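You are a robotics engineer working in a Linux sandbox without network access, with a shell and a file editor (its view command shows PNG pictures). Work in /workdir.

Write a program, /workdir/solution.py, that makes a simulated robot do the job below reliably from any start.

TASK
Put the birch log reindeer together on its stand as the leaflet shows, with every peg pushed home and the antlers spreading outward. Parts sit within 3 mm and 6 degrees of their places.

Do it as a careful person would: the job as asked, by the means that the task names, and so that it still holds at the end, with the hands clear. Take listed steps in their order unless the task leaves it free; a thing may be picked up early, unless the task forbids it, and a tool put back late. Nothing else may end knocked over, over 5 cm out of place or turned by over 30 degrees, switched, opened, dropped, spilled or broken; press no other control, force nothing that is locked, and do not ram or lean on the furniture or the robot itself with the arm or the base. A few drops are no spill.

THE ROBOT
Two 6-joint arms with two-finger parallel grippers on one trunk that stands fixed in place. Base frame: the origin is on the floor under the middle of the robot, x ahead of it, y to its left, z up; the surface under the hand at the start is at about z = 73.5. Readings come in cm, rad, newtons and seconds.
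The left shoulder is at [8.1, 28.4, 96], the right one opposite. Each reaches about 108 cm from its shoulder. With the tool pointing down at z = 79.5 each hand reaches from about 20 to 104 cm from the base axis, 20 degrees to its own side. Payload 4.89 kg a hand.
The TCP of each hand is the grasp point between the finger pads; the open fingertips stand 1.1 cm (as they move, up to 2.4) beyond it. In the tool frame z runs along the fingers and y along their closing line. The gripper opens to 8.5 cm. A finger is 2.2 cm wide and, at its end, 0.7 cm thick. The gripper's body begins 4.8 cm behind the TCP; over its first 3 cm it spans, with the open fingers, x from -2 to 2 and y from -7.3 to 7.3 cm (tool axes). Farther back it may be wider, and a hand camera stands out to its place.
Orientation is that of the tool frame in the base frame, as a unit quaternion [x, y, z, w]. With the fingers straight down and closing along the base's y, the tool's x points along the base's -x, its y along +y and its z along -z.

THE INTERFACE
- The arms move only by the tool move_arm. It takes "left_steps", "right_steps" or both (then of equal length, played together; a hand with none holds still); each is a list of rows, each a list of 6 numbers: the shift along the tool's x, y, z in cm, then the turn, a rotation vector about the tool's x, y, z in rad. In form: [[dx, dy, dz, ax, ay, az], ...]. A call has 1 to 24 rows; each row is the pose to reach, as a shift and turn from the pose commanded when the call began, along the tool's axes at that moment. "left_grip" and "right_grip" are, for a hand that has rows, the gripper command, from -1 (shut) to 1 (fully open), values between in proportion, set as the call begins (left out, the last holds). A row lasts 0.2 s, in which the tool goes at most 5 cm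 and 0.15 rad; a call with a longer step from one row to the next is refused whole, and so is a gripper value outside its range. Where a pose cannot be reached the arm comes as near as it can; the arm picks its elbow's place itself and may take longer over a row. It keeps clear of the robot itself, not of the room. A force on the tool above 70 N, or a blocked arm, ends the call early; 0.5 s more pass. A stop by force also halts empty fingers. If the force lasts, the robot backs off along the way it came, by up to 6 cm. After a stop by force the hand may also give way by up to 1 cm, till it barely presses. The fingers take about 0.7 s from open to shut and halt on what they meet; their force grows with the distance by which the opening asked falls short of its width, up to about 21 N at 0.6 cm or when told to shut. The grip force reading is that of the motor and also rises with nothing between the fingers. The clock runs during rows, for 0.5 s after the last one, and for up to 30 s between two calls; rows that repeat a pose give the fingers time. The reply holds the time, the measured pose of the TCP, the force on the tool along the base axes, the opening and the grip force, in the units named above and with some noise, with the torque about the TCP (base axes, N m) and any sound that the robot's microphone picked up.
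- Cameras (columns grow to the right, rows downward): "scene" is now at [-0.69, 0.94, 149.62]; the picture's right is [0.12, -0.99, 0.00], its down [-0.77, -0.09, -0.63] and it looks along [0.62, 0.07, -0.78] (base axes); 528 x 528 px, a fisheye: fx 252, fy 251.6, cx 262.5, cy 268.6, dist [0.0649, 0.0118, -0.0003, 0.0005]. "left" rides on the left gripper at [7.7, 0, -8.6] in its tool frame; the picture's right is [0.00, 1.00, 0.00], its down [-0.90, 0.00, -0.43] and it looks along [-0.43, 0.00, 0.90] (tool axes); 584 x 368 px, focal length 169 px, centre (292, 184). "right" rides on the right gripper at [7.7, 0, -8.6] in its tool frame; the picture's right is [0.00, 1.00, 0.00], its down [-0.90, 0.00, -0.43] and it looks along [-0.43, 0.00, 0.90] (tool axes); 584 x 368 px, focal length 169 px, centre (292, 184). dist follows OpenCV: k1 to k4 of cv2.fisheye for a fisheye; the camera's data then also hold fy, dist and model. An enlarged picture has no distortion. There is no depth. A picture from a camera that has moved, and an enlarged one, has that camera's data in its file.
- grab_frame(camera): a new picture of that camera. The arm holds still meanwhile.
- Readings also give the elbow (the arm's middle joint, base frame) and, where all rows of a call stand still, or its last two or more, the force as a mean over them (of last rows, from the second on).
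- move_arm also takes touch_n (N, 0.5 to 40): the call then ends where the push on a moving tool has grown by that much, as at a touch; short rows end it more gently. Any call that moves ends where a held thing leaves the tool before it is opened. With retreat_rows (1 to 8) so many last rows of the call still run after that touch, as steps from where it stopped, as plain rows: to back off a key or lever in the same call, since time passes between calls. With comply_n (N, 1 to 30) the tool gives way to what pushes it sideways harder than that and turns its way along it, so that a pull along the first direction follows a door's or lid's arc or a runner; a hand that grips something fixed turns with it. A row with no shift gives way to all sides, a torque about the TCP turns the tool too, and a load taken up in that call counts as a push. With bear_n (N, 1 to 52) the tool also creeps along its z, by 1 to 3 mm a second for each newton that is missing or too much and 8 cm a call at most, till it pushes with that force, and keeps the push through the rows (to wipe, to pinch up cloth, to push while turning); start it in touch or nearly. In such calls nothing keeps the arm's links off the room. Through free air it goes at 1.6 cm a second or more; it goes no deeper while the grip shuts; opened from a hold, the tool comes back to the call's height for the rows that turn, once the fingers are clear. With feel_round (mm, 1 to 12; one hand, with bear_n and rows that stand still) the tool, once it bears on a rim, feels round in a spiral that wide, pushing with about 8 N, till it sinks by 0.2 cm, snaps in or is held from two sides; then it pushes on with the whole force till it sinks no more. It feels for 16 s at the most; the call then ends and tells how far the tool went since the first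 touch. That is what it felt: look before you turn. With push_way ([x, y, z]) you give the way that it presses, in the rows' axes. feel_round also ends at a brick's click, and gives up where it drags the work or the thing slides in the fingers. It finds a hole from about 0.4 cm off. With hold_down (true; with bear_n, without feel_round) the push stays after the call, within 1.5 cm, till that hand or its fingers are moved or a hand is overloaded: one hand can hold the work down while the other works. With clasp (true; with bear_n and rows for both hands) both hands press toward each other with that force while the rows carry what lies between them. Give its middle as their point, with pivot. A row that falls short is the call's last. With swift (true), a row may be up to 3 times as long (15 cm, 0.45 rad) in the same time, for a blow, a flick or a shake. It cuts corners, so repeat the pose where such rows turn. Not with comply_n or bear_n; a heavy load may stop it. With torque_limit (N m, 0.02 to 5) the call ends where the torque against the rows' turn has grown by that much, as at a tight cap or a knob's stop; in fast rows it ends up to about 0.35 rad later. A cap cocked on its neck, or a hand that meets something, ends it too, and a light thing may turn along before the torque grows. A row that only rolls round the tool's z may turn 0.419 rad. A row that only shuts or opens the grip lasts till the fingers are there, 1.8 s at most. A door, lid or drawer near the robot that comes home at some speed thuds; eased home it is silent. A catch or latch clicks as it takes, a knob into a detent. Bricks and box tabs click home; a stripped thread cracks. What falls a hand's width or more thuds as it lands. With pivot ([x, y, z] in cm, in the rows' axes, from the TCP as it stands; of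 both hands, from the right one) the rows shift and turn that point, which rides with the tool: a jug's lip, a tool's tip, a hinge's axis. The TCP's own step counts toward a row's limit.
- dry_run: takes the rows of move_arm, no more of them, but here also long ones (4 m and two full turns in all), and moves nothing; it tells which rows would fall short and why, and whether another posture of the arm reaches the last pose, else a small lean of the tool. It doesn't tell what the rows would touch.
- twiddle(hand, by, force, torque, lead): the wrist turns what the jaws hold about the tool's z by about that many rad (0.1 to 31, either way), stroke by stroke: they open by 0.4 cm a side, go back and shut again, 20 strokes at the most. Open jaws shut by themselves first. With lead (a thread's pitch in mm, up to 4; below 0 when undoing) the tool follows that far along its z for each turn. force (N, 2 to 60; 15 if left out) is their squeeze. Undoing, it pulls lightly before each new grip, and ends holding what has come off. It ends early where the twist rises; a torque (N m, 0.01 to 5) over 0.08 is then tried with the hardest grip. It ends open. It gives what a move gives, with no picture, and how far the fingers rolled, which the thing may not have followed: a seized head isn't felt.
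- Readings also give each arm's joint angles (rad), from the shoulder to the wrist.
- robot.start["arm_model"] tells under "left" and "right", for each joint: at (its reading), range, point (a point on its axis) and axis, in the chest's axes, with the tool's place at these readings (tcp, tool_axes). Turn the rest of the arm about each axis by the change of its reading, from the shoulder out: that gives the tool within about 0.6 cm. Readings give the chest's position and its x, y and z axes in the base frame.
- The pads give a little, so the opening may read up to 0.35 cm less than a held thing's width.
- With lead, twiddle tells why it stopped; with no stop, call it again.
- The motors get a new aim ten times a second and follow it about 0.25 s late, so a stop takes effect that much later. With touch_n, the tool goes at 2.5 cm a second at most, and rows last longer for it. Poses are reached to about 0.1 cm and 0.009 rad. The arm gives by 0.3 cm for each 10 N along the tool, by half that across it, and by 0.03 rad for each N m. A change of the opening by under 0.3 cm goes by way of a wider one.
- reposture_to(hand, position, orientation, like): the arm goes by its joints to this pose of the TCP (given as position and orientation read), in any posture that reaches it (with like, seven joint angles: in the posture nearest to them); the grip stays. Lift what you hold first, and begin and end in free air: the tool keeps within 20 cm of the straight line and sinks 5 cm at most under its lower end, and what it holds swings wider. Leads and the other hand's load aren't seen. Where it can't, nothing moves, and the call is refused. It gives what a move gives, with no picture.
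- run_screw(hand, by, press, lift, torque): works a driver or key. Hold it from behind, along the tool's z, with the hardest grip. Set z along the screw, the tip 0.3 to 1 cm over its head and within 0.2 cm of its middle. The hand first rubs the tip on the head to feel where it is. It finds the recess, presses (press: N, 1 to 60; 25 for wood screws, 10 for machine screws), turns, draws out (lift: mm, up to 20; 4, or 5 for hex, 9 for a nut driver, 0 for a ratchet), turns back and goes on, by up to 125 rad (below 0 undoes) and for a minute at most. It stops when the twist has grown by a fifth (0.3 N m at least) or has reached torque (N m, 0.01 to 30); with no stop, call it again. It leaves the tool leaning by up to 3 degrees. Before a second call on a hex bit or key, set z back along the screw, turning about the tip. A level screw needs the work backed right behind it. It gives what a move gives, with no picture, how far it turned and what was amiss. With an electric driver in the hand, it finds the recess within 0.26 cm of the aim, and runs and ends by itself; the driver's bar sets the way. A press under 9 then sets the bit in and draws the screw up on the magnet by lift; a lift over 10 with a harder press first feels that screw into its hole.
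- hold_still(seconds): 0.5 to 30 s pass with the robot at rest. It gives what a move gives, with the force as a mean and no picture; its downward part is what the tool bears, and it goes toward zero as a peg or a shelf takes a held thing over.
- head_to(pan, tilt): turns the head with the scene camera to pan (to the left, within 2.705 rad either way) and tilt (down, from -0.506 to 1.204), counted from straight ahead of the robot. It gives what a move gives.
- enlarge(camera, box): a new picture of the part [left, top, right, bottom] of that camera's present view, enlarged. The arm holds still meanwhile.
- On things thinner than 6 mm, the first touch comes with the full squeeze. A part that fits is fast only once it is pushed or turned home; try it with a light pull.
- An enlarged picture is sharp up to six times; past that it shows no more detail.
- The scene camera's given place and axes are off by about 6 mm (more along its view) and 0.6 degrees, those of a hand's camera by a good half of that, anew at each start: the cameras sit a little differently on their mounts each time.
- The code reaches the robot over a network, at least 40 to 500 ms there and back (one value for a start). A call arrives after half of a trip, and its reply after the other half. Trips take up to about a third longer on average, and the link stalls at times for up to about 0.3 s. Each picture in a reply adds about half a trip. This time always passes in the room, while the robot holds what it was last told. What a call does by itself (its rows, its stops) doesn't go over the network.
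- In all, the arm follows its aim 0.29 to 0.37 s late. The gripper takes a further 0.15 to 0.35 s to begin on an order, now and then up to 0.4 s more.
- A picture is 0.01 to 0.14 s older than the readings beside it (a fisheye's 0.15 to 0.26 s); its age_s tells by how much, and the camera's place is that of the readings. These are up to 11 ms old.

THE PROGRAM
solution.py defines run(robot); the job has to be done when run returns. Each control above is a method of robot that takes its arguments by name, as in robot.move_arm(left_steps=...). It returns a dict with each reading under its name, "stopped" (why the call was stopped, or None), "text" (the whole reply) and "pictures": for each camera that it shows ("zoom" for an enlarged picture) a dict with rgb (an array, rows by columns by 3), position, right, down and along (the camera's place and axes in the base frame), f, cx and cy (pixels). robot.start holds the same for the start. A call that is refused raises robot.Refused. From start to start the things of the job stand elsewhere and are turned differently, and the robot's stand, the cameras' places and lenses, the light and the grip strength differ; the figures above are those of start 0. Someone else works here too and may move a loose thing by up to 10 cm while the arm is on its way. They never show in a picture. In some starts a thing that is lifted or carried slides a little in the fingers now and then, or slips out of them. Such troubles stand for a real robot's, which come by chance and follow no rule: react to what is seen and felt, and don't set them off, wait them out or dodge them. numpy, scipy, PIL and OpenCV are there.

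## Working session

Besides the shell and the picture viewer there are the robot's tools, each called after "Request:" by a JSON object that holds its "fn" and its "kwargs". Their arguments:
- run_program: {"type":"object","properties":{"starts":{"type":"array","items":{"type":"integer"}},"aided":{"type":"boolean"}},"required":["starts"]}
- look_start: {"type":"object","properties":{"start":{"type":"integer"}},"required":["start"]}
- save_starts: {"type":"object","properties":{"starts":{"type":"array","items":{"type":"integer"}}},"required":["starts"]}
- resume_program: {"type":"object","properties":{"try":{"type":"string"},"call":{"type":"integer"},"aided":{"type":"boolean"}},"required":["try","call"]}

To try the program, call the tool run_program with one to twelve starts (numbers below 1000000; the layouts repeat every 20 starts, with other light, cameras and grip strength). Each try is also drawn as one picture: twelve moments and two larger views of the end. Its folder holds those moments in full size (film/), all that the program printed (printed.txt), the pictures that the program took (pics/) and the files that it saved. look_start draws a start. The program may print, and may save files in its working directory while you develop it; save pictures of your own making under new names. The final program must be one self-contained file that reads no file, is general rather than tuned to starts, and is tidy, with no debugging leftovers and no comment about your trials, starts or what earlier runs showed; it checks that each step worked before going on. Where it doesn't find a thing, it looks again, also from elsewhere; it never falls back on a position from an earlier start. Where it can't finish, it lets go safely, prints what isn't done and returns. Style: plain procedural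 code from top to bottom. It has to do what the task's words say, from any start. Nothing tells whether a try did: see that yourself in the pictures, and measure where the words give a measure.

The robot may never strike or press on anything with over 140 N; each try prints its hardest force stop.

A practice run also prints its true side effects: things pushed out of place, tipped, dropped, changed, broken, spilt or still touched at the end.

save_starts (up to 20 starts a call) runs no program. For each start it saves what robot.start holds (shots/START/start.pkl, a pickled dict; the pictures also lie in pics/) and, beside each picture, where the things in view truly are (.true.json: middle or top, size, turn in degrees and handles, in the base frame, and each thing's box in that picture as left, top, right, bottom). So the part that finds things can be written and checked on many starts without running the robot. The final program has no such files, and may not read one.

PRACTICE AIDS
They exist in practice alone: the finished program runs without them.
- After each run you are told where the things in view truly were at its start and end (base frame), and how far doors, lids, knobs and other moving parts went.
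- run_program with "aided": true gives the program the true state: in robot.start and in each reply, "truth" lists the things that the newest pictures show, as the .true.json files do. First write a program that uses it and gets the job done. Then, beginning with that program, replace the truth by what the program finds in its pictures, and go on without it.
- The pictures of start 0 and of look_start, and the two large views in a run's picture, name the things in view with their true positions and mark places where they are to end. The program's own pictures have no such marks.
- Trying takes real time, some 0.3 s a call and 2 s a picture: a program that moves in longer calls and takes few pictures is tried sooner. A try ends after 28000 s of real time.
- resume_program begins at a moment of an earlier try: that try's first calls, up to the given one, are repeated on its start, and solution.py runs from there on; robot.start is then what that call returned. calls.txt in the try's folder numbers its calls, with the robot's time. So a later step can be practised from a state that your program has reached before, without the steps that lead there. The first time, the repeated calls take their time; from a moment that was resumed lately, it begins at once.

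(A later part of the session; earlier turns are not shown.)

View /workdir/start0/pics/000_scene.png

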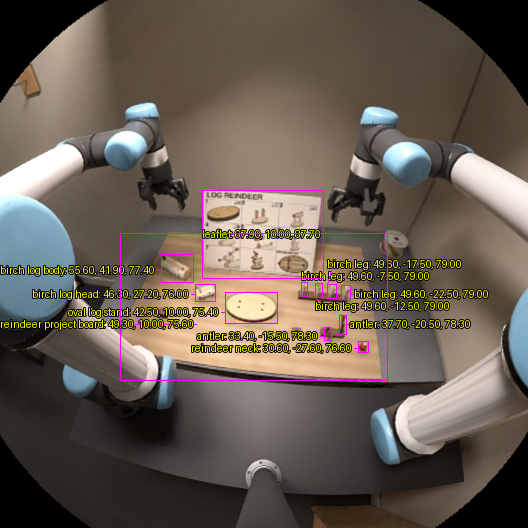

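```bash
cd /workdir && ls runs runs/010_start0 runs/010_start0/* | head -80; grep -v ' pic \| move ' runs/010_start0/log.txt | cut -c1-240; cat shots/0/pics/000_scene.true.json | head -c 2500
```

```text
runs/010_start0/calls.txt
runs/010_start0/dbg.pkl
runs/010_start0/film.png
runs/010_start0/log.txt
runs/010_start0/printed.txt
runs/010_start0/solution.py

runs:
002_start0
003_start0
004_start0
005_start0
006_start0
007_start0
008_start0
008_start1
008_start2
008_start3
008_start4
008_start5
008_start6
008_start7
008_start8
008_start9
009_start0
009_start5
010_start0
010_start5

runs/010_start0:
calls.txt
dbg.pkl
film
film.png
log.txt
pics
printed.txt
solution.py

runs/010_start0/film:
00_0s.png
01_33s.png
02_63s.png
03_94s.png
04_119s.png
05_153s.png
06_192s.png
07_240s.png
08_298s.png
09_390s.png
10_483s.png
11_570s.png

runs/010_start0/pics:
000_left.json
000_left.png
000_right.json
000_right.png
000_scene.json
000_scene.png
010_zoom.json
010_zoom.png
011_zoom.json
011_zoom.png
013_zoom.json
013_zoom.png
015_zoom.json
015_zoom.png
017_zoom.json
017_zoom.png
019_zoom.json
019_zoom.png
021_zoom.json
021_zoom.png
023_zoom.json
023_zoom.png
024_zoom.json
024_zoom.png
030_zoom.json
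030_zoom.png
   1.6     2 #1 park left
   4.2     4 #4 park right
   8.5    15 #9    fit0 stand [0] 0.68 [41.52  9.84 76.4   0.    0.   90.42] d [-0.02  0.32 -0.   -0.    0.    0.42]
   8.5    17 #9    fit1 board [0] 0.54 [ 41.01  10.6   74.4   -0.     0.   -89.6 ] d [-0.51  0.76 -0.    0.    0.   -0.02]
   8.5    18 #9    fit2 leaflet [0] 0.54 [ 57.24  10.23  74.4   -0.     0.   -89.67] d [ 0.23  0.72 -0.   -0.   -0.   -0.07]
   8.5    18 #9 seek_with body scene
   8.5    27 #10    fit3 body [1] 0.47 [  54.5    42.13   74.4     0.     -0.   -113.19] d [ -0.02  -0.26  -0.    -0.     0.   176.81]
   8.5    33 #10    fit4 body [1] 0.51 [52.46 44.16 75.84 54.75 34.21 62.21] d [ -3.29   1.84  -1.97  62.4  161.36   3.23]
   8.5    43 #11    fit5 body [2] 0.20 [ 46.09  23.61  74.4    0.    -0.   -58.82] d [ 0.13 -0.18  0.    0.   -0.    1.18]
   8.5    49 #11    fit6 body [2] 0.41 [ 44.22  22.49  75.85 -39.42  22.93 -55.53] d [ -3.27  -1.66  -1.96 -67.27 140.69   4.15]
   8.5    58 #12    fit7 body [3] 0.19 [ 22.    16.04  74.4   -0.     0.   -89.68] d [ 1.94  3.02  0.   -0.    0.   -9.68]
   8.5    63 #12    fit8 body [3] 0.47 [ 22.    15.71  76.24  47.97 -46.11 -80.81] d [-0.23 -0.    0.01  0.98  2.44  0.58]
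   8.5    71 #13    fit9 body [4] 0.38 [ 19.56   5.87  74.4    0.    -0.   -89.68] d [-0.07 -0.05 -0.    0.   -0.    0.32]
   8.5    76 #13    fit10 body [4] 0.48 [ 22.74   5.45  76.22  54.91 -54.96 -76.97] d [  0.33  -0.18  -0.01 165.26   0.21 -70.64]
   8.5    84 #14    fit11 body [5] 0.38 [ 19.61  -2.05  74.4    0.    -0.   -89.69] d [-0.08 -0.2  -0.   -0.   -0.    0.31]
   8.5    89 #14    fit12 body [5] 0.51 [ 22.09   3.57  76.23 -46.07 -48.06  80.78] d [-0.07  0.02  0.    1.05  2.41  0.63]
   8.5    89 #14 seek_with neck scene
   8.5    96 #15    fit13 neck [6] 0.65 [  30.04  -27.15   75.43    0.     -0.   -172.39] d [-0.11 -0.1  -0.   -0.    0.   87.61]
   8.5    96 #15 seek_with head scene
   8.5   101 #16    fit14 head [7] 0.23 [55.87 44.49 74.4  -0.    0.   78.83] d [ 0.4   0.92 -0.   -0.   -0.    8.83]
   8.5   105 #16    fit15 head [7] 0.37 [  55.4    43.25   77.7    58.6  -114.69  -64.13] d [  0.28   0.69   0.   129.28 -51.46  62.14]
   8.5   113 #17    fit16 head [8] 0.78 [ 45.16  26.8   74.4   -0.    -0.   120.94] d [ 0.12 -0.14 -0.    0.   -0.    0.94]
  68.4   120 #21    fit17 stand [9] 0.36 [ 42.96   9.77  76.02  -0.    -0.   -90.52] d [ 0.54 -0.07 -0.38 -0.   -0.   -0.94]
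  71.7   124 #25    fit18 stand [10] 0.81 [ 42.99   9.65  76.72  -0.     0.   -89.93] d [-0.04  0.11  0.32  0.   -0.   -0.35]
  76.2   130 #29    fit19 stand [11] 0.81 [ 42.94  10.07  76.86  -0.     0.   -90.01] d [-0.08 -0.07  0.46  0.    0.   -0.43]
  80.8   136 #33    fit20 stand [12] 0.62 [ 42.63   9.64  76.89  -0.     0.   -89.87] d [-0.39  0.1   0.49 -0.    0.   -0.28]
  85.4   141 #37    fit21 stand [13] 0.81 [ 42.31   9.65  76.87  -0.     0.   -89.72] d [-0.11  0.11  0.47 -0.    0.   -0.14]
  89.8   147 #41    fit22 stand [14] 0.63 [ 42.87   9.63  76.82   0.     0.   -90.08] d [-0.15  0.39  0.42  0.   -0.   -0.5 ]
  89.8   147 #41 park left
  98.6   157 #47    fit23 stand [15] 0.70 [ 42.63  10.05  76.78   0.    -0.   -90.08] d [-0.09 -0.09  0.38 -0.   -0.   -0.5 ]
 101.8   161 #51    fit24 stand [16] 0.79 [ 42.74  10.07  76.73  -0.     0.   -90.06] d [ 0.02 -0.08  0.33 -0.   -0.   -0.48]
 106.3   167 #55    fit25 stand [17] 0.80 [ 42.46  10.01  76.75  -0.     0.   -90.42] d [ 0.03 -0.14  0.35  0.    0.   -0.84]
 110.9   173 #59    fit26 stand [18] 0.62 [ 42.45  10.07  76.73   0.    -0.   -90.1 ] d [-0.27 -0.07  0.33 -0.   -0.   -0.52]
 115.6   179 #63    fit27 stand [19] 0.80 [ 42.63  10.03  76.76  -0.    -0.   -89.92] d [-0.09  0.19  0.36 -0.    0.   -0.34]
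 120.0   185 #67    fit28 stand [20] 0.61 [ 42.66  10.15  76.65  -0.    -0.   -89.91] d [-0.06 -0.29  0.25 -0.   -0.   -0.33]
 120.0   185 #67 park right
 124.0   189 #69 calib [ 0.37 -0.27  0.32  0.41 -0.08  0.1  -0.15  0.01  0.34  0.48  0.17 -0.07  1.03  0.14 -0.02 -0.41] rms 0.16 [0.18 0.26 0.25 0.24 0.41 0.2  0.16 0.13 0.43 0.48 0.24]
 124.0   189 #69 mount right leg 1
 124.0   189 #69 pick right leg 1
 124.0   189 #69 close_in_on right leg 1
 124.0   189 #69 park left
 124.0   189 #69 look_down_on right
 128.6   195 #73    fit29 board [21] 0.77 [ 42.61  10.01  74.38  -0.     0.   -90.07] d [ 0.56 -0.73 -0.    0.   -0.   -0.47]
 128.6   195 #73    fit30 leaflet [21] 0.78 [ 58.75   9.88  74.38  -0.     0.   -90.1 ] d [ 0.47 -0.5  -0.   -0.    0.   -0.43]
 128.6   195 #73    fit31 leg [21] 0.45 [ 48.62 -11.79  75.98  -0.     0.   -89.6 ] d [-0.58 -0.08 -0.   -0.   -0.    0.  ]
 128.6   195 #73    fit32 leg [21] 0.50 [ 49.1  -16.84  75.98  -0.     0.   -89.61] d [-0.14 -0.14 -0.    0.    0.   -0.  ]
 128.6   197 #74    fit33 leg [22] 0.32 [ 48.96  -7.36  75.98   0.14   1.6  -89.62] d [-0.21 -0.66 -0.    1.11  0.94 -0.02]
 128.6   197 #74 seek_with leg 1 right
 128.6   201 #75    fit34 leg [23] 0.23 [  42.86    0.53   75.18   25.73 -102.03  -91.89] d [   4.01   -4.33   -0.      0.     -0.   -171.69]
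 128.6   204 #76    fit35 leg [24] 0.05 [38.03 18.09 75.18 80.84 59.95 78.83] d [-1.61 -2.86 -0.   -0.   -0.   43.12]
 128.6   204 #76 seek leg 1
 128.6   204 #76 park left
 128.6   204 #76 park right
 136.9   210 #79 seek_with leg 1 scene
 136.9   214 #80    fit36 leg [26] 0.36 [  28.48   44.76   75.18  -14.06 -118.83 -118.42] d [ 1.23  4.67 -0.   -0.    0.   36.5 ]
 136.9   218 #81    fit37 leg [27] 0.54 [ 56.08  39.06  75.18  40.41 116.5  122.99] d [  -2.44   -5.41   -0.     -0.      0.   -178.26]
 136.9   221 #82    fit38 leg [28] 0.40 [ 19.31 -26.81  74.28  89.62 -10.7   12.86] d [ 0.19  0.    0.   -0.   -0.   -3.62]
 136.9   225 #83    fit39 leg [29] 0.31 [  21.36   14.7    75.18  -15.44 -119.2  -119.14] d [ 0.27  3.23 -0.   -0.   -0.    5.24]
 136.9   229 #84    fit40 leg [30] 0.18 [ 39.    15.72  75.18  63.41  90.92 104.23] d [ 0.51  0.24  0.    0.   -0.   -9.79]
 136.9   229 #84 park right
 136.9   229 #84 look_down_on left
 148.3   235 #88 seek_with leg 1 left
 148.3   238 #89    fit41 leg [32] 0.34 [ 59.7   43.1   75.18  84.79 -30.43  -7.45] d [-0.3  -0.07 -0.    0.   -0.    0.51]
 148.3   241 #90    fit42 leg [33] 0.20 [ 49.94 -14.92  75.18  90.66  20.43  43.2 ] d [-0.87  0.67  0.    0.    0.   15.4 ]
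 148.3   244 #91    fit43 leg [34] 0.20 [ 39.23  16.78  75.18  63.3   91.07 104.35] d [ -4.22  -4.39   0.    -0.    -0.   170.4 ]
 148.3   244 #91 park right
 148.3   244 #91 look_down_on left
 156.1   249 #95 seek_with leg 1 left
 156.1   252 #96    fit44 leg [36] 0.29 [ 55.22  37.72  75.18  38.81 117.94 123.97] d [  -2.27   -5.46    0.      0.      0.   -176.43]
 156.1   255 #97    fit45 leg [37] 0.21 [ 39.88  17.    75.18  57.92  98.04 109.69] d [ -4.38  -4.96   0.     0.     0.   178.85]
 156.1   259 #98    fit46 leg [38] 0.08 [ 39.81  25.21  75.18  58.84  96.91 108.83] d [ -0.7    0.47   0.     0.    -0.   -12.53]
 156.1   259 #98 park right
 156.1   259 #98 look_down_on left
 165.0   264 #102 seek_with leg 1 left
 165.0   266 #103    fit47 leg [40] 0.28 [ 59.52  46.48  75.18  49.28 107.84 116.92] d [ 1.29  3.07 -0.   -0.    0.   20.88]
 165.0   269 #104    fit48 leg [41] 0.69 [ 50.78 -14.37  75.18  90.98  15.92  38.92] d [ 0.21 -0.62  0.   -0.   -0.   -0.16]
 165.0   269 #104 park left
 170.9   272 #106 look_down_on right
 174.9   277 #110    fit49 board [42] 0.79 [ 42.62  10.05  74.38  -0.     0.   -90.09] d [ 0.01  0.04 -0.    0.    0.   -0.02]
 174.9   277 #110    fit50 leaflet [42] 0.90 [ 58.73  10.08  74.38  -0.     0.   -90.05] d [-0.02  0.2   0.   -0.    0.    0.06]
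 174.9   277 #110    fit51 leg [42] 0.40 [ 48.63 -11.45  75.98  -0.     0.   -89.6 ] d [-0.57  0.25 -0.   -0.   -0.   -0.  ]
 174.9   277 #110    fit52 leg [42] 0.28 [ 48.81 -16.84  75.98  -0.     0.   -89.6 ] d [-0.43 -0.13 -0.    0.   -0.    0.  ]
 174.9   277 #110    fit53 leg [42] 0.31 [ 49.03 -21.38  75.98  -0.     0.   -89.6 ] d [-0.24  0.32 -0.   -0.   -0.   -0.  ]
 174.9   280 #111    fit54 leg [43] 0.30 [ 50.62 -10.84  75.18  87.66 -20.43   2.95] d [  0.78   0.6    0.     0.    -0.   -16.24]
 174.9   280 #111 seek_with leg 1 right
 174.9   284 #112    fit55 leg [44] 0.39 [ 51.78  -2.59  75.18  84.85 -30.26  -7.27] d [ 0.33 -0.76 -0.   -0.    0.   -9.26]
 174.9   287 #113    fit56 leg [45] 0.22 [49.79 -6.19 75.18 90.09 -7.44 16.13] d [  -0.71    6.      0.     -0.      0.   -179.44]
 174.9   287 #113 seek leg 1
 174.9   287 #113 park left
 174.9   287 #113 park right
 183.4   293 #116 seek_with leg 1 scene
 183.4   295 #117    fit57 leg [47] 0.36 [ 28.21  50.6   75.18  89.55 -11.09  12.47] d [   1.34   10.86    0.     -0.     -0.   -144.12]
 183.4   299 #118    fit58 leg [48] 0.54 [ 56.08  39.05  75.18  40.41 116.5  122.99] d [  -2.46   -5.46   -0.     -0.      0.   -178.26]
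 183.4   302 #119    fit59 leg [49] 0.39 [ 19.3  -26.68  74.28  89.62 -10.67  12.89] d [  3.04   9.55   0.    -0.    -0.   106.42]
 183.4   306 #120    fit60 leg [50] 0.31 [ 21.35  18.06  75.18  89.47 -11.57  11.98] d [   0.25    5.34   -0.     -0.     -0.   -174.74]
 183.4   310 #121    fit61 leg [51] 0.62 [  19.98    2.67   75.18  -15.6  -119.25 -119.22] d [-0.32 -0.13 -0.   -0.    0.    5.09]
 183.4   310 #121 park left
 183.4   310 #121 look_down_on right
 197.3   320 #125    fit62 board [52] 0.80 [ 42.6   10.01  74.38  -0.     0.   -89.96] d [-0.02 -0.05  0.   -0.   -0.    0.13]
 197.3   322 #126    fit63 leg [53] 0.40 [ 19.87   8.56  74.28  88.72 -15.65   7.84] d [  0.46   5.27   0.     0.     0.   179.99]
 197.3   322 #126 seek_with leg 1 right
 197.3   326 #127    fit64 leg [54] 0.28 [ 20.71  13.2   75.18  89.44 -11.76  11.79] d [   0.2     5.92    0.      0.      0.   -174.99]
 197.3   329 #128    fit65 leg [55] 0.16 [ 35.59  14.85  75.18  88.13 -18.42   5.02] d [  0.02   7.88  -0.     0.     0.   166.39]
 197.3   329 #128   !! close_in_on the leg 1 cannot be made out from close by
 197.3   329 #128   !! pick the leg 1 cannot be made out from close by
 197.3   329 #128   !! mount the leg 1 cannot be made out from close by
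 197.3   329 #128 seek leg 1
 197.3   329 #128 park left
 197.3   329 #128 park right
 206.8   336 #131 seek_with leg 1 scene
 206.8   339 #132    fit66 leg [57] 0.36 [ 28.21  50.62  75.18  89.56 -11.02  12.54] d [ -0.25   6.1    0.     0.     0.   175.97]
 206.8   343 #133    fit67 leg [58] 0.54 [ 58.45  44.57  75.18  85.1  -29.48  -6.45] d [   2.23    5.31   -0.      0.      0.   -178.21]
 206.8   347 #134    fit68 leg [59] 0.43 [  19.48  -32.73   74.28  -13.93 -118.8  -118.35] d [  0.29  -5.87   0.    -0.    -0.   176.62]
 206.8   350 #135    fit69 leg [60] 0.31 [  21.38   11.65   75.18  -15.4  -119.19 -119.12] d [ 0.31 -0.08  0.   -0.   -0.    5.28]
 206.8   354 #136    fit70 leg [61] 0.19 [  20.24    7.52   75.18  -24.29 -121.32 -123.48] d [-0.44 -0.09  0.    0.   -0.   -2.64]
 206.8   354 #136 park right
 206.8   354 #136 look_down_on left
 217.5   360 #140 seek_with leg 1 left
 217.5   363 #141    fit71 leg [63] 0.35 [ 59.71  43.09  75.18  84.76 -30.52  -7.54] d [   2.32    5.32   -0.      0.      0.   -179.6 ]
 217.5   366 #142    fit72 leg [64] 0.17 [ 49.9  -14.68  75.18  90.68  20.21  42.99] d [  -3.11    5.33   -0.     -0.      0.   -164.87]
 217.5   369 #143    fit73 leg [65] 0.20 [ 43.66  20.24  75.18  76.46 -49.78 -28.29] d [ 0.24 -0.53  0.    0.   -0.   -6.13]
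 217.5   369 #143 park right
 217.5   369 #143 look_down_on left
 225.4   374 #147 seek_with leg 1 left
 225.4   377 #148    fit74 leg [67] 0.29 [ 55.2   37.76  75.18  38.76 117.98 123.99] d [  -2.31   -5.52    0.      0.      0.   -176.38]
 225.4   383 #149    fit75 leg [68] 0.22 [ 39.92  17.06  75.18  57.24  98.87 110.32] d [ -4.3   -4.89   0.     0.     0.   179.86]
 225.4   387 #150    fit76 leg [69] 0.08 [ 43.72  28.4   75.18  87.16 -22.45   0.87] d [ 0.58  0.1  -0.    0.   -0.   41.11]
 225.4   387 #150 park right
 225.4   387 #150 look_down_on left
 234.8   392 #154 seek_with leg 1 left
 234.8   395 #155    fit77 leg [71] 0.77 [ 59.23  44.68  75.18  40.66 116.27 122.83] d [ 0.48  0.55 -0.   -0.    0.   31.45]
 234.8   395 #155 mount left leg 1
 234.8   395 #155 pick left leg 1
 234.8   395 #155 close_in_on left leg 1
 234.8   395 #155 park right
 234.8   395 #155 look_down_on left
 241.3   401 #159    fit78 board [72] 0.94 [ 42.55   9.96  74.38  -0.     0.   -89.94] d [-0.04 -0.05 -0.   -0.    0.    0.02]
 241.3   404 #160    fit79 leg [73] 0.19 [ 60.97  46.91  75.18  83.76 -33.38 -10.56] d [ 0.18 -0.24  0.   -0.    0.   -3.45]
 241.3   404 #160 seek_with leg 1 left
 241.3   408 #161    fit80 leg [74] 0.24 [ 54.92  34.5   75.18  44.89 112.28 120.07] d [ -2.69  -5.41   0.     0.    -0.   176.41]
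 241.3   411 #162    fit81 leg [75] 0.30 [ 57.42  31.37  75.18  89.44 -11.8   11.75] d [-0.13  0.38 -0.    0.    0.    4.97]
 241.3   411 #162 seek leg 1
 241.3   411 #162 park left
 249.7   415 #164 park right
 249.7   416 #165 seek_with leg 1 scene
 249.7   419 #166    fit82 leg [77] 0.36 [ 28.06  50.48  75.18  89.54 -11.18  12.37] d [ -0.34   5.92   0.    -0.     0.   175.77]
 249.7   423 #167    fit83 leg [78] 0.55 [ 58.44  44.57  75.18  85.08 -29.53  -6.51] d [   2.28    5.36   -0.      0.      0.   -178.29]
 249.7   427 #168    fit84 leg [79] 0.41 [  19.44  -32.74   74.28  -14.56 -118.97 -118.68] d [  0.28  -5.81   0.    -0.    -0.   176.04]
 249.7   430 #169    fit85 leg [80] 0.31 [  21.38   14.76   75.18  -15.4  -119.19 -119.12] d [ 0.36  2.09  0.    0.   -0.    5.27]
 249.7   434 #170    fit86 leg [81] 0.21 [  20.23    7.32   75.18  -22.53 -120.94 -122.65] d [-0.41 -0.23 -0.   -0.   -0.   -1.11]
 249.7   434 #170 park right
 249.7   434 #170 look_down_on left
 260.2   438 #174 seek_with leg 1 left
 260.2   441 #175    fit87 leg [83] 0.34 [ 57.21  37.68  75.18  41.44 115.55 122.34] d [-0.12 -0.04 -0.    0.   -0.    0.54]
 260.2   444 #176    fit88 leg [84] 0.18 [ 50.03 -14.69  75.18  90.75  19.37  42.19] d [-0.79  0.83 -0.    0.    0.   14.09]
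 260.2   447 #177    fit89 leg [85] 0.21 [ 39.18  16.75  75.18  63.02  91.45 104.65] d [ -4.19  -4.36   0.    -0.    -0.   170.86]
< truncated lines 237-318 >
...eg [130] 0.35 [ 59.69  43.14  75.18  84.79 -30.42  -7.44] d [   2.33    5.42   -0.      0.      0.   -179.48]
 360.4   713 #256    fit127 leg [131] 0.15 [  53.63  -19.21   75.18   23.   -103.61  -94.13] d [   2.79   -3.69   -0.     -0.      0.   -164.97]
 360.4   717 #257    fit128 leg [132] 0.19 [ 43.39  20.7   75.18  78.79 -45.19 -23.26] d [ 0.   -0.42  0.   -0.    0.    0.33]
 360.4   717 #257 park right
 360.4   717 #257 look_down_on left
 368.8   725 #261 seek_with leg 1 left
 368.8   729 #262    fit129 leg [134] 0.28 [ 57.39  43.35  75.18  85.54 -28.1   -5.01] d [-0.09  0.1   0.    0.   -0.    3.63]
 368.8   734 #263    fit130 leg [135] 0.12 [ 43.78  28.51  75.18  86.08 -26.33  -3.15] d [ 0.67  0.24 -0.   -0.    0.   35.98]
 368.8   738 #264    fit131 leg [136] 0.31 [ 39.54  16.91  75.18  63.16  91.26 104.49] d [-0.11 -0.36  0.    0.   -0.   -9.38]
 368.8   738 #264 park right
 368.8   738 #264 look_down_on left
 378.4   746 #268 seek_with leg 1 left
 378.4   750 #269    fit132 leg [138] 0.76 [ 59.16  44.71  75.18  40.76 116.19 122.78] d [ 1.05  1.3  -0.   -0.    0.   31.34]
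 378.4   750 #269 park right
 378.4   750 #269 look_down_on left
 385.3   759 #273    fit133 board [139] 0.94 [ 42.54   9.98  74.38  -0.     0.   -89.96] d [-0.03  0.   -0.    0.    0.   -0.01]
 385.3   762 #274    fit134 leg [140] 0.17 [ 58.31  41.99  75.18  45.09 112.08 119.93] d [ -2.72  -5.49  -0.     0.     0.   176.16]
 385.3   762 #274 seek_with leg 1 left
 385.3   767 #275    fit135 leg [141] 0.25 [ 54.94  34.47  75.18  44.86 112.31 120.09] d [ -2.66  -5.46   0.     0.    -0.   176.45]
 385.3   772 #276    fit136 leg [142] 0.30 [ 57.86  25.32  75.18  89.49 -11.46  12.09] d [   0.85    6.08    0.      0.      0.   -174.59]
 385.3   772 #276 seek leg 1
 385.3   772 #276 park left
 394.3   777 #278 park right
 394.3   779 #279 seek_with leg 1 scene
 394.3   783 #280    fit137 leg [144] 0.36 [ 28.07  50.53  75.18  89.56 -11.03  12.53] d [ -0.33   5.64  -0.    -0.     0.   175.96]
 394.3   789 #281    fit138 leg [145] 0.55 [ 56.07  39.05  75.18  40.41 116.5  122.99] d [-0.09 -0.18 -0.    0.    0.    1.74]
 394.3   794 #282    fit139 leg [146] 0.41 [  19.44  -32.77   74.28  -14.47 -118.94 -118.64] d [  0.31  -5.87   0.    -0.    -0.   176.12]
 394.3   798 #283    fit140 leg [147] 0.32 [ 21.35  20.77  75.18  89.48 -11.56  11.99] d [   0.34    8.08    0.      0.      0.   -174.72]
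 394.3   803 #284    fit141 leg [148] 0.21 [ 20.87  11.77  75.18  88.56 -16.43   7.05] d [  0.25  -1.49   0.     0.    -0.   -11.02]
 394.3   803 #284 park right
 394.3   803 #284 look_down_on left
 407.1   810 #288 seek_with leg 1 left
 407.1   813 #289    fit142 leg [150] 0.35 [ 57.19  37.62  75.18  41.49 115.51 122.31] d [-0.14 -0.11  0.    0.   -0.    0.48]
 407.1   817 #290    fit143 leg [151] 0.21 [  53.69  -24.68   75.18   -3.94 -115.7  -112.78] d [  2.89  -9.08  -0.     0.    -0.   166.1 ]
 407.1   821 #291    fit144 leg [152] 0.21 [ 43.77  20.24  75.18  76.09 -50.46 -29.05] d [ 0.41 -0.88  0.    0.   -0.   -7.1 ]
 407.1   821 #291 park right
 407.1   821 #291 look_down_on left
 415.9   828 #295 seek_with leg 1 left
 415.9   831 #296    fit145 leg [154] 0.28 [ 57.6   43.21  75.18  84.5  -31.28  -8.35] d [-0.16 -0.04  0.    0.    0.   -0.63]
 415.9   836 #297    fit146 leg [155] 0.12 [ 43.79  28.51  75.18  86.06 -26.39  -3.22] d [ 0.7  -0.07 -0.    0.   -0.   35.91]
 415.9   840 #298    fit147 leg [156] 0.26 [ 44.17  20.77  75.18  77.2  -48.37 -26.74] d [  4.25   3.49   0.     0.     0.   175.86]
 415.9   840 #298 park right
 415.9   840 #298 look_down_on left
 425.1   846 #302 seek_with leg 1 left
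 425.1   849 #303    fit148 leg [158] 0.79 [ 61.64  50.27  75.18  84.99 -29.82  -6.81] d [   3.25    6.86   -0.     -0.     -0.   -148.67]
 425.1   849 #303 park right
 425.1   849 #303 look_down_on left
 431.7   856 #307    fit149 board [159] 0.94 [ 42.53   9.97  74.38  -0.     0.   -89.97] d [-0.01 -0.   -0.   -0.    0.   -0.01]
 431.7   859 #308    fit150 leg [160] 0.16 [ 59.27  47.87  75.18  88.74 -15.59   7.91] d [-1.84  0.33 -0.    0.   -0.   20.07]
 431.7   859 #308 seek_with leg 1 left
 431.7   864 #309    fit151 leg [161] 0.24 [ 57.81  39.77  75.18  83.74 -33.45 -10.64] d [ 0.21 -0.15  0.   -0.    0.   -3.55]
 431.7   867 #310    fit152 leg [162] 0.00 [ 74.77  59.25  74.28  70.77 -59.38 -39.04] d [0. 0. 0. 0. 0. 0.]
 431.7   867 #310   !! close_in_on the leg 1 cannot be made out from close by
 431.7   867 #310   !! pick the leg 1 cannot be made out from close by
 431.7   867 #310   !! mount the leg 1 cannot be made out from close by
 431.7   867 #310 seek leg 1
 431.7   867 #310 park left
 439.6   870 #312 park right
 439.6   872 #313 seek_with leg 1 scene
 439.6   876 #314    fit153 leg [164] 0.36 [  28.2    44.52   75.18  -14.77 -119.02 -118.79] d [ 1.48  4.9   0.   -0.    0.   35.85]
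 439.6   880 #315    fit154 leg [165] 0.54 [ 58.44  44.56  75.18  85.08 -29.54  -6.51] d [   2.29    5.34   -0.      0.      0.   -178.29]
 439.6   884 #316    fit155 leg [166] 0.42 [ 19.31 -26.88  74.28  89.61 -10.75  12.81] d [ 0.2   0.01  0.   -0.   -0.   -3.68]
 439.6   888 #317    fit156 leg [167] 0.31 [  21.36   14.59   75.18  -15.45 -119.21 -119.15] d [ 0.36  2.89 -0.   -0.   -0.    5.23]
 439.6   892 #318    fit157 leg [168] 0.22 [  20.23    7.3    75.18  -22.57 -120.95 -122.67] d [-0.38 -0.28 -0.    0.   -0.   -1.14]
 439.6   892 #318 park right
 439.6   892 #318 look_down_on left
 451.3   897 #322 seek_with leg 1 left
 451.3   900 #323    fit158 leg [170] 0.35 [ 57.22  37.65  75.18  41.55 115.45 122.27] d [-0.1   0.02  0.    0.   -0.    0.41]
 451.3   903 #324    fit159 leg [171] 0.15 [ 49.97 -14.59  75.18  90.75  19.32  42.15] d [-0.81  0.92 -0.    0.    0.   14.04]
 451.3   907 #325    fit160 leg [172] 0.21 [ 39.19  16.8   75.18  63.55  90.72 104.08] d [ -4.16  -4.33   0.    -0.    -0.   169.97]
 451.3   907 #325 park right
 451.3   907 #325 look_down_on left
 459.4   912 #329 seek_with leg 1 left
 459.4   914 #330    fit161 leg [174] 0.28 [ 55.2   37.75  75.18  38.77 117.98 123.99] d [  -2.55   -5.49    0.      0.      0.   -176.38]
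 459.4   918 #331    fit162 leg [175] 0.22 [ 44.15  21.25  75.18  78.62 -45.54 -23.64] d [-0.   -0.66  0.   -0.    0.   -0.17]
 459.4   922 #332    fit163 leg [176] 0.12 [ 43.79  28.51  75.18  86.06 -26.38  -3.21] d [ 0.71  0.24 -0.    0.   -0.   35.92]
 459.4   922 #332 park right
 459.4   922 #332 look_down_on left
 468.8   927 #336 seek_with leg 1 left
 468.8   930 #337    fit164 leg [178] 0.78 [ 59.23  44.8   75.18  40.79 116.15 122.75] d [ 1.15  1.4  -0.   -0.    0.   31.3 ]
 468.8   930 #337 mount left leg 1
 468.8   930 #337 pick left leg 1
 468.8   930 #337 close_in_on left leg 1
 468.8   930 #337 park right
 468.8   930 #337 look_down_on left
 475.6   936 #341    fit165 board [179] 0.94 [ 42.57   9.97  74.38  -0.     0.   -89.94] d [ 0.04 -0.    0.   -0.   -0.    0.03]
 475.6   938 #342    fit166 leg [180] 0.17 [ 61.2   47.19  75.18  83.63 -33.75 -10.96] d [ 0.1  -0.38 -0.   -0.    0.   -3.96]
 475.6   938 #342 seek_with leg 1 left
 475.6   943 #343    fit167 leg [181] 0.22 [ 54.5   33.51  75.18  44.96 112.21 120.02] d [ -2.73  -5.35   0.    -0.    -0.   176.33]
 475.6   945 #344    fit168 leg [182] 0.00 [ 75.    59.57  74.28  70.77 -59.38 -39.04] d [0. 0. 0. 0. 0. 0.]
 475.6   945 #344 seek leg 1
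 475.6   945 #344 park left
 483.2   948 #346 park right
 483.2   950 #347 seek_with leg 1 scene
 483.2   953 #348    fit169 leg [184] 0.36 [ 28.11  50.47  75.18  89.53 -11.23  12.33] d [ -0.3   5.9   0.   -0.    0.  175.7]
 483.2   957 #349    fit170 leg [185] 0.54 [ 56.07  39.05  75.18  40.4  116.51 123.  ] d [-0.11 -0.17 -0.    0.   -0.    1.75]
 483.2   961 #350    fit171 leg [186] 0.43 [ 19.31 -26.92  74.28  89.67 -10.36  13.2 ] d [ 0.13 -0.    0.   -0.   -0.   -3.18]
 483.2   965 #351    fit172 leg [187] 0.31 [ 21.34  20.61  75.18  89.47 -11.58  11.97] d [   0.3     9.23    0.      0.     -0.   -174.75]
 483.2   969 #352    fit173 leg [188] 0.22 [ 20.89  10.99  75.18  88.54 -16.53   6.94] d [  0.24  -3.45   0.     0.    -0.   -11.16]
 483.2   969 #352 park right
 483.2   969 #352 look_down_on left
 494.9   975 #356 seek_with leg 1 left
 494.9   979 #357    fit174 leg [190] 0.35 [ 57.21  37.64  75.18  41.55 115.46 122.28] d [-0.14 -0.09  0.    0.   -0.    0.42]
 494.9   982 #358    fit175 leg [191] 0.54 [ 51.07 -16.18  75.18  91.15   6.73  30.09] d [ 0.23 -0.37  0.   -0.   -0.   -1.55]
 494.9   986 #359    fit176 leg [192] 0.19 [ 43.45  20.68  75.18  78.55 -45.69 -23.81] d [ 0.07 -0.44  0.    0.   -0.   -0.38]
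 494.9   986 #359 park right
 494.9   986 #359 look_down_on left
 503.1   991 #363 seek_with leg 1 left
 503.1   994 #364    fit177 leg [194] 0.28 [ 57.38  43.36  75.18  85.54 -28.09  -4.99] d [-0.1   0.12  0.    0.   -0.    3.65]
 503.1   998 #365    fit178 leg [195] 0.11 [ 43.77  28.49  75.18  86.09 -26.29  -3.12] d [ 0.66  0.23 -0.   -0.   -0.   36.03]
 503.1  1002 #366    fit179 leg [196] 0.32 [ 39.57  16.94  75.18  63.44  90.87 104.2 ] d [-0.08 -0.33  0.    0.   -0.   -9.84]
 503.1  1002 #366 park right
 503.1  1002 #366 look_down_on left
 512.6  1010 #370 seek_with leg 1 left
 512.6  1013 #371    fit180 leg [198] 0.80 [ 59.24  44.71  75.18  40.75 116.19 122.78] d [ 0.16  0.32 -0.   -0.    0.   31.34]
 512.6  1013 #371 park right
 512.6  1013 #371 look_down_on left
 519.1  1020 #375    fit181 board [199] 0.94 [ 42.51   9.98  74.38  -0.     0.   -89.96] d [-0.06  0.01 -0.   -0.    0.   -0.02]
 519.1  1023 #376    fit182 leg [200] 0.19 [ 60.98  46.9   75.18  83.75 -33.43 -10.61] d [ 0.16 -0.28  0.   -0.   -0.   -3.52]
 519.1  1023 #376 seek_with leg 1 left
 519.1  1027 #377    fit183 leg [201] 0.25 [ 54.91  34.49  75.18  44.9  112.27 120.06] d [ -2.66  -5.44   0.     0.    -0.   176.41]
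 519.1  1031 #378    fit184 leg [202] 0.30 [  57.42   25.36   75.18  -15.72 -119.28 -119.28] d [ 0.42  0.34 -0.   -0.    0.    4.98]
 519.1  1031 #378 seek leg 1
 519.1  1031 #378 park left
 528.1  1036 #380 park right
 528.1  1038 #381 seek_with leg 1 scene
 528.1  1041 #382    fit185 leg [204] 0.36 [ 28.11  50.43  75.18  89.51 -11.36  12.19] d [   1.42   10.81    0.     -0.     -0.   -144.47]
 528.1  1046 #383    fit186 leg [205] 0.55 [ 56.07  39.05  75.18  40.42 116.49 122.98] d [  -2.6    -5.62   -0.     -0.      0.   -178.27]
 528.1  1050 #384    fit187 leg [206] 0.41 [  19.45  -32.97   74.28  -14.27 -118.89 -118.53] d [  0.35  -6.08   0.    -0.    -0.   176.31]
 528.1  1054 #385    fit188 leg [207] 0.31 [ 21.35  16.24  75.18  89.49 -11.45  12.1 ] d [ 0.37  0.06 -0.    0.    0.   -4.58]
 528.1  1059 #386    fit189 leg [208] 0.21 [  20.25    7.25   75.18  -22.51 -120.94 -122.64] d [ -0.34  -7.51   0.    -0.    -0.   168.91]
 528.1  1059 #386 park right
 528.1  1059 #386 look_down_on left
 539.7  1065 #390 seek_with leg 1 left
 539.7  1069 #391    fit190 leg [210] 0.35 [ 59.74  43.09  75.18  84.78 -30.47  -7.49] d [   2.44    5.44   -0.      0.      0.   -179.54]
 539.7  1072 #392    fit191 leg [211] 0.17 [  53.68  -19.35   75.18   23.31 -103.44  -93.88] d [   2.61   -3.46    0.     -0.      0.   -164.6 ]
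 539.7  1076 #393    fit192 leg [212] 0.20 [ 39.23  16.52  75.18  57.75  98.25 109.85] d [ -4.1   -4.61   0.    -0.    -0.   179.11]
 539.7  1076 #393 park right
 539.7  1076 #393 look_down_on left
 548.5  1083 #397 seek_with leg 1 left
 548.5  1087 #398    fit193 leg [214] 0.28 [ 57.38  43.35  75.18  85.54 -28.1   -5.01] d [-0.35  0.11  0.    0.   -0.    3.63]
 548.5  1091 #399    fit194 leg [215] 0.24 [ 39.82  16.98  75.18  58.23  97.66 109.4 ] d [ -4.32  -4.93   0.     0.     0.   178.38]
 548.5  1096 #400    fit195 leg [216] 0.12 [ 43.77  28.49  75.18  86.07 -26.34  -3.17] d [   5.62    3.36   -0.      0.      0.   -144.03]
 548.5  1096 #400 park right
 548.5  1096 #400 look_down_on left
 558.6  1103 #404 seek_with leg 1 left
 558.6  1106 #405    fit196 leg [218] 0.78 [ 59.27  44.7   75.18  40.71 116.23 122.8 ] d [ 0.23  0.3  -0.   -0.    0.   31.39]
 558.6  1106 #405 park right
 558.6  1106 #405 look_down_on left
 565.4  1114 #409    fit197 board [219] 0.94 [ 42.55   9.97  74.38  -0.     0.   -89.94] d [ 0.03 -0.01  0.    0.   -0.    0.02]
 565.4  1117 #410    fit198 leg [220] 0.18 [ 60.97  46.93  75.18  83.78 -33.33 -10.51] d [ 0.12 -0.23 -0.   -0.   -0.   -3.38]
 565.4  1117 #410 seek_with leg 1 left
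 565.4  1122 #411    fit199 leg [221] 0.24 [ 54.89  34.47  75.18  45.04 112.13 119.97] d [ -2.72  -5.45   0.    -0.    -0.   176.23]
 565.4  1126 #412    fit200 leg [222] 0.04 [69.69 55.69 74.28 85.14 48.08 68.47] d [ -0.83  -0.93   0.    -0.     0.   -31.1 ]
 565.4  1126 #412   !! close_in_on the leg 1 cannot be made out from close by
 565.4  1126 #412   !! pick the leg 1 cannot be made out from close by
 565.4  1126 #412   !! mount the leg 1 cannot be made out from close by
 565.4  1126 #412 end
{"time_s": 0.0, "things": [{"name": "birch leg", "centre": [49.6, -7.5, 79.0], "size": [1.6, 1.6, 8.2], "yaw": -90.0, "tilt": 0, "foot_top_z": [74.9, 83.1], "box": [301, 282, 307, 296]}, {"name": "birch leg", "centre": [49.6, -12.5, 79.0], "size": [1.6, 1.6, 8.2], "yaw": -90.0, "tilt": 0, "foot_top_z": [74.9, 83.1], "box": [315, 283, 322, 297]}, {"name": "birch leg", "centre": [49.6, -17.5, 79.0], "size": [1.6, 1.6, 8.2], "yaw": -90.0, "tilt": 0, "foot_top_z": [74.9, 83.1], "box": [327, 284, 336, 298]}, {"name": "birch leg", "centre": [49.6, -22.5, 79.0], "size": [1.6, 1.6, 8.2], "yaw": -90.0, "tilt": 0, "foot_top_z": [74.9, 83.1], "box": [341, 285, 350, 299]}, {"name": "birch log body", "centre": [55.6, 41.9, 77.4], "size": [13.2, 5.4, 6.1], "yaw": 66.0, "tilt": 0, "foot_top_z": [74.4, 80.5], "box": [161, 254, 193, 282]}, {"name": "reindeer neck", "centre": [30.6, -27.6, 76.6], "size": [2.3, 2.3, 4.4], "yaw": 95.0, "tilt": 0, "foot_top_z": [74.4, 78.8], "box": [358, 341, 368, 352]}, {"name": "birch log head", "centre": [46.3, 27.2, 76.0], "size": [6.2, 5.9, 3.3], "yaw": 121.0, "tilt": 0, "foot_top_z": [74.4, 77.7], "box": [195, 284, 215, 301]}, {"name": "antler", "centre": [33.4, -15.5, 78.3], "size": [0.6, 4.8, 7.4], "yaw": 90.0, "tilt": 3, "foot_top_z": [74.5, 82.1], "box":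 [324, 327, 331, 340]}, {"name": "antler", "centre": [37.7, -20.5, 78.3], "size": [0.6, 4.8, 7.4], "yaw": -90.0, "tilt": 3, "foot_top_z": [74.5, 82.1], "box": [339, 315, 346, 334]}, {"name": "reindeer nose", "centre": [35.5, 41.2, 76.7], "size": [1.8, 1.8, 3.3], "yaw": 90.0, "tilt": 95, "foot_top_z": [75.7, 77.8]}, {"name": "leaflet", "centre": [67.9, 10.0, 87.7], "size": [42.0, 19.3, 26.5], "yaw": -90.0, "tilt": 0, "foot_top_z": [74.4, 100.9], "box": [202, 190, 323, 278]}, {"name": "oval log stand", "centre": [42.5, 10.0, 75.4], "size": [17.9, 11.2, 2.0], "yaw": -90.0, "tilt": 0, "foot_top_z": [74.4, 76.4], "box": [225, 292, 277, 323]}, {"name": "reindeer project board", "centre": [49.3, 10.0, 75.6], "size": [88.0, 57.5, 4.3], "yaw": -90.0, "tilt": 0, "foot_top_z": [73.5, 77.8], "box": [120, 233, 387, 380]}]}
```

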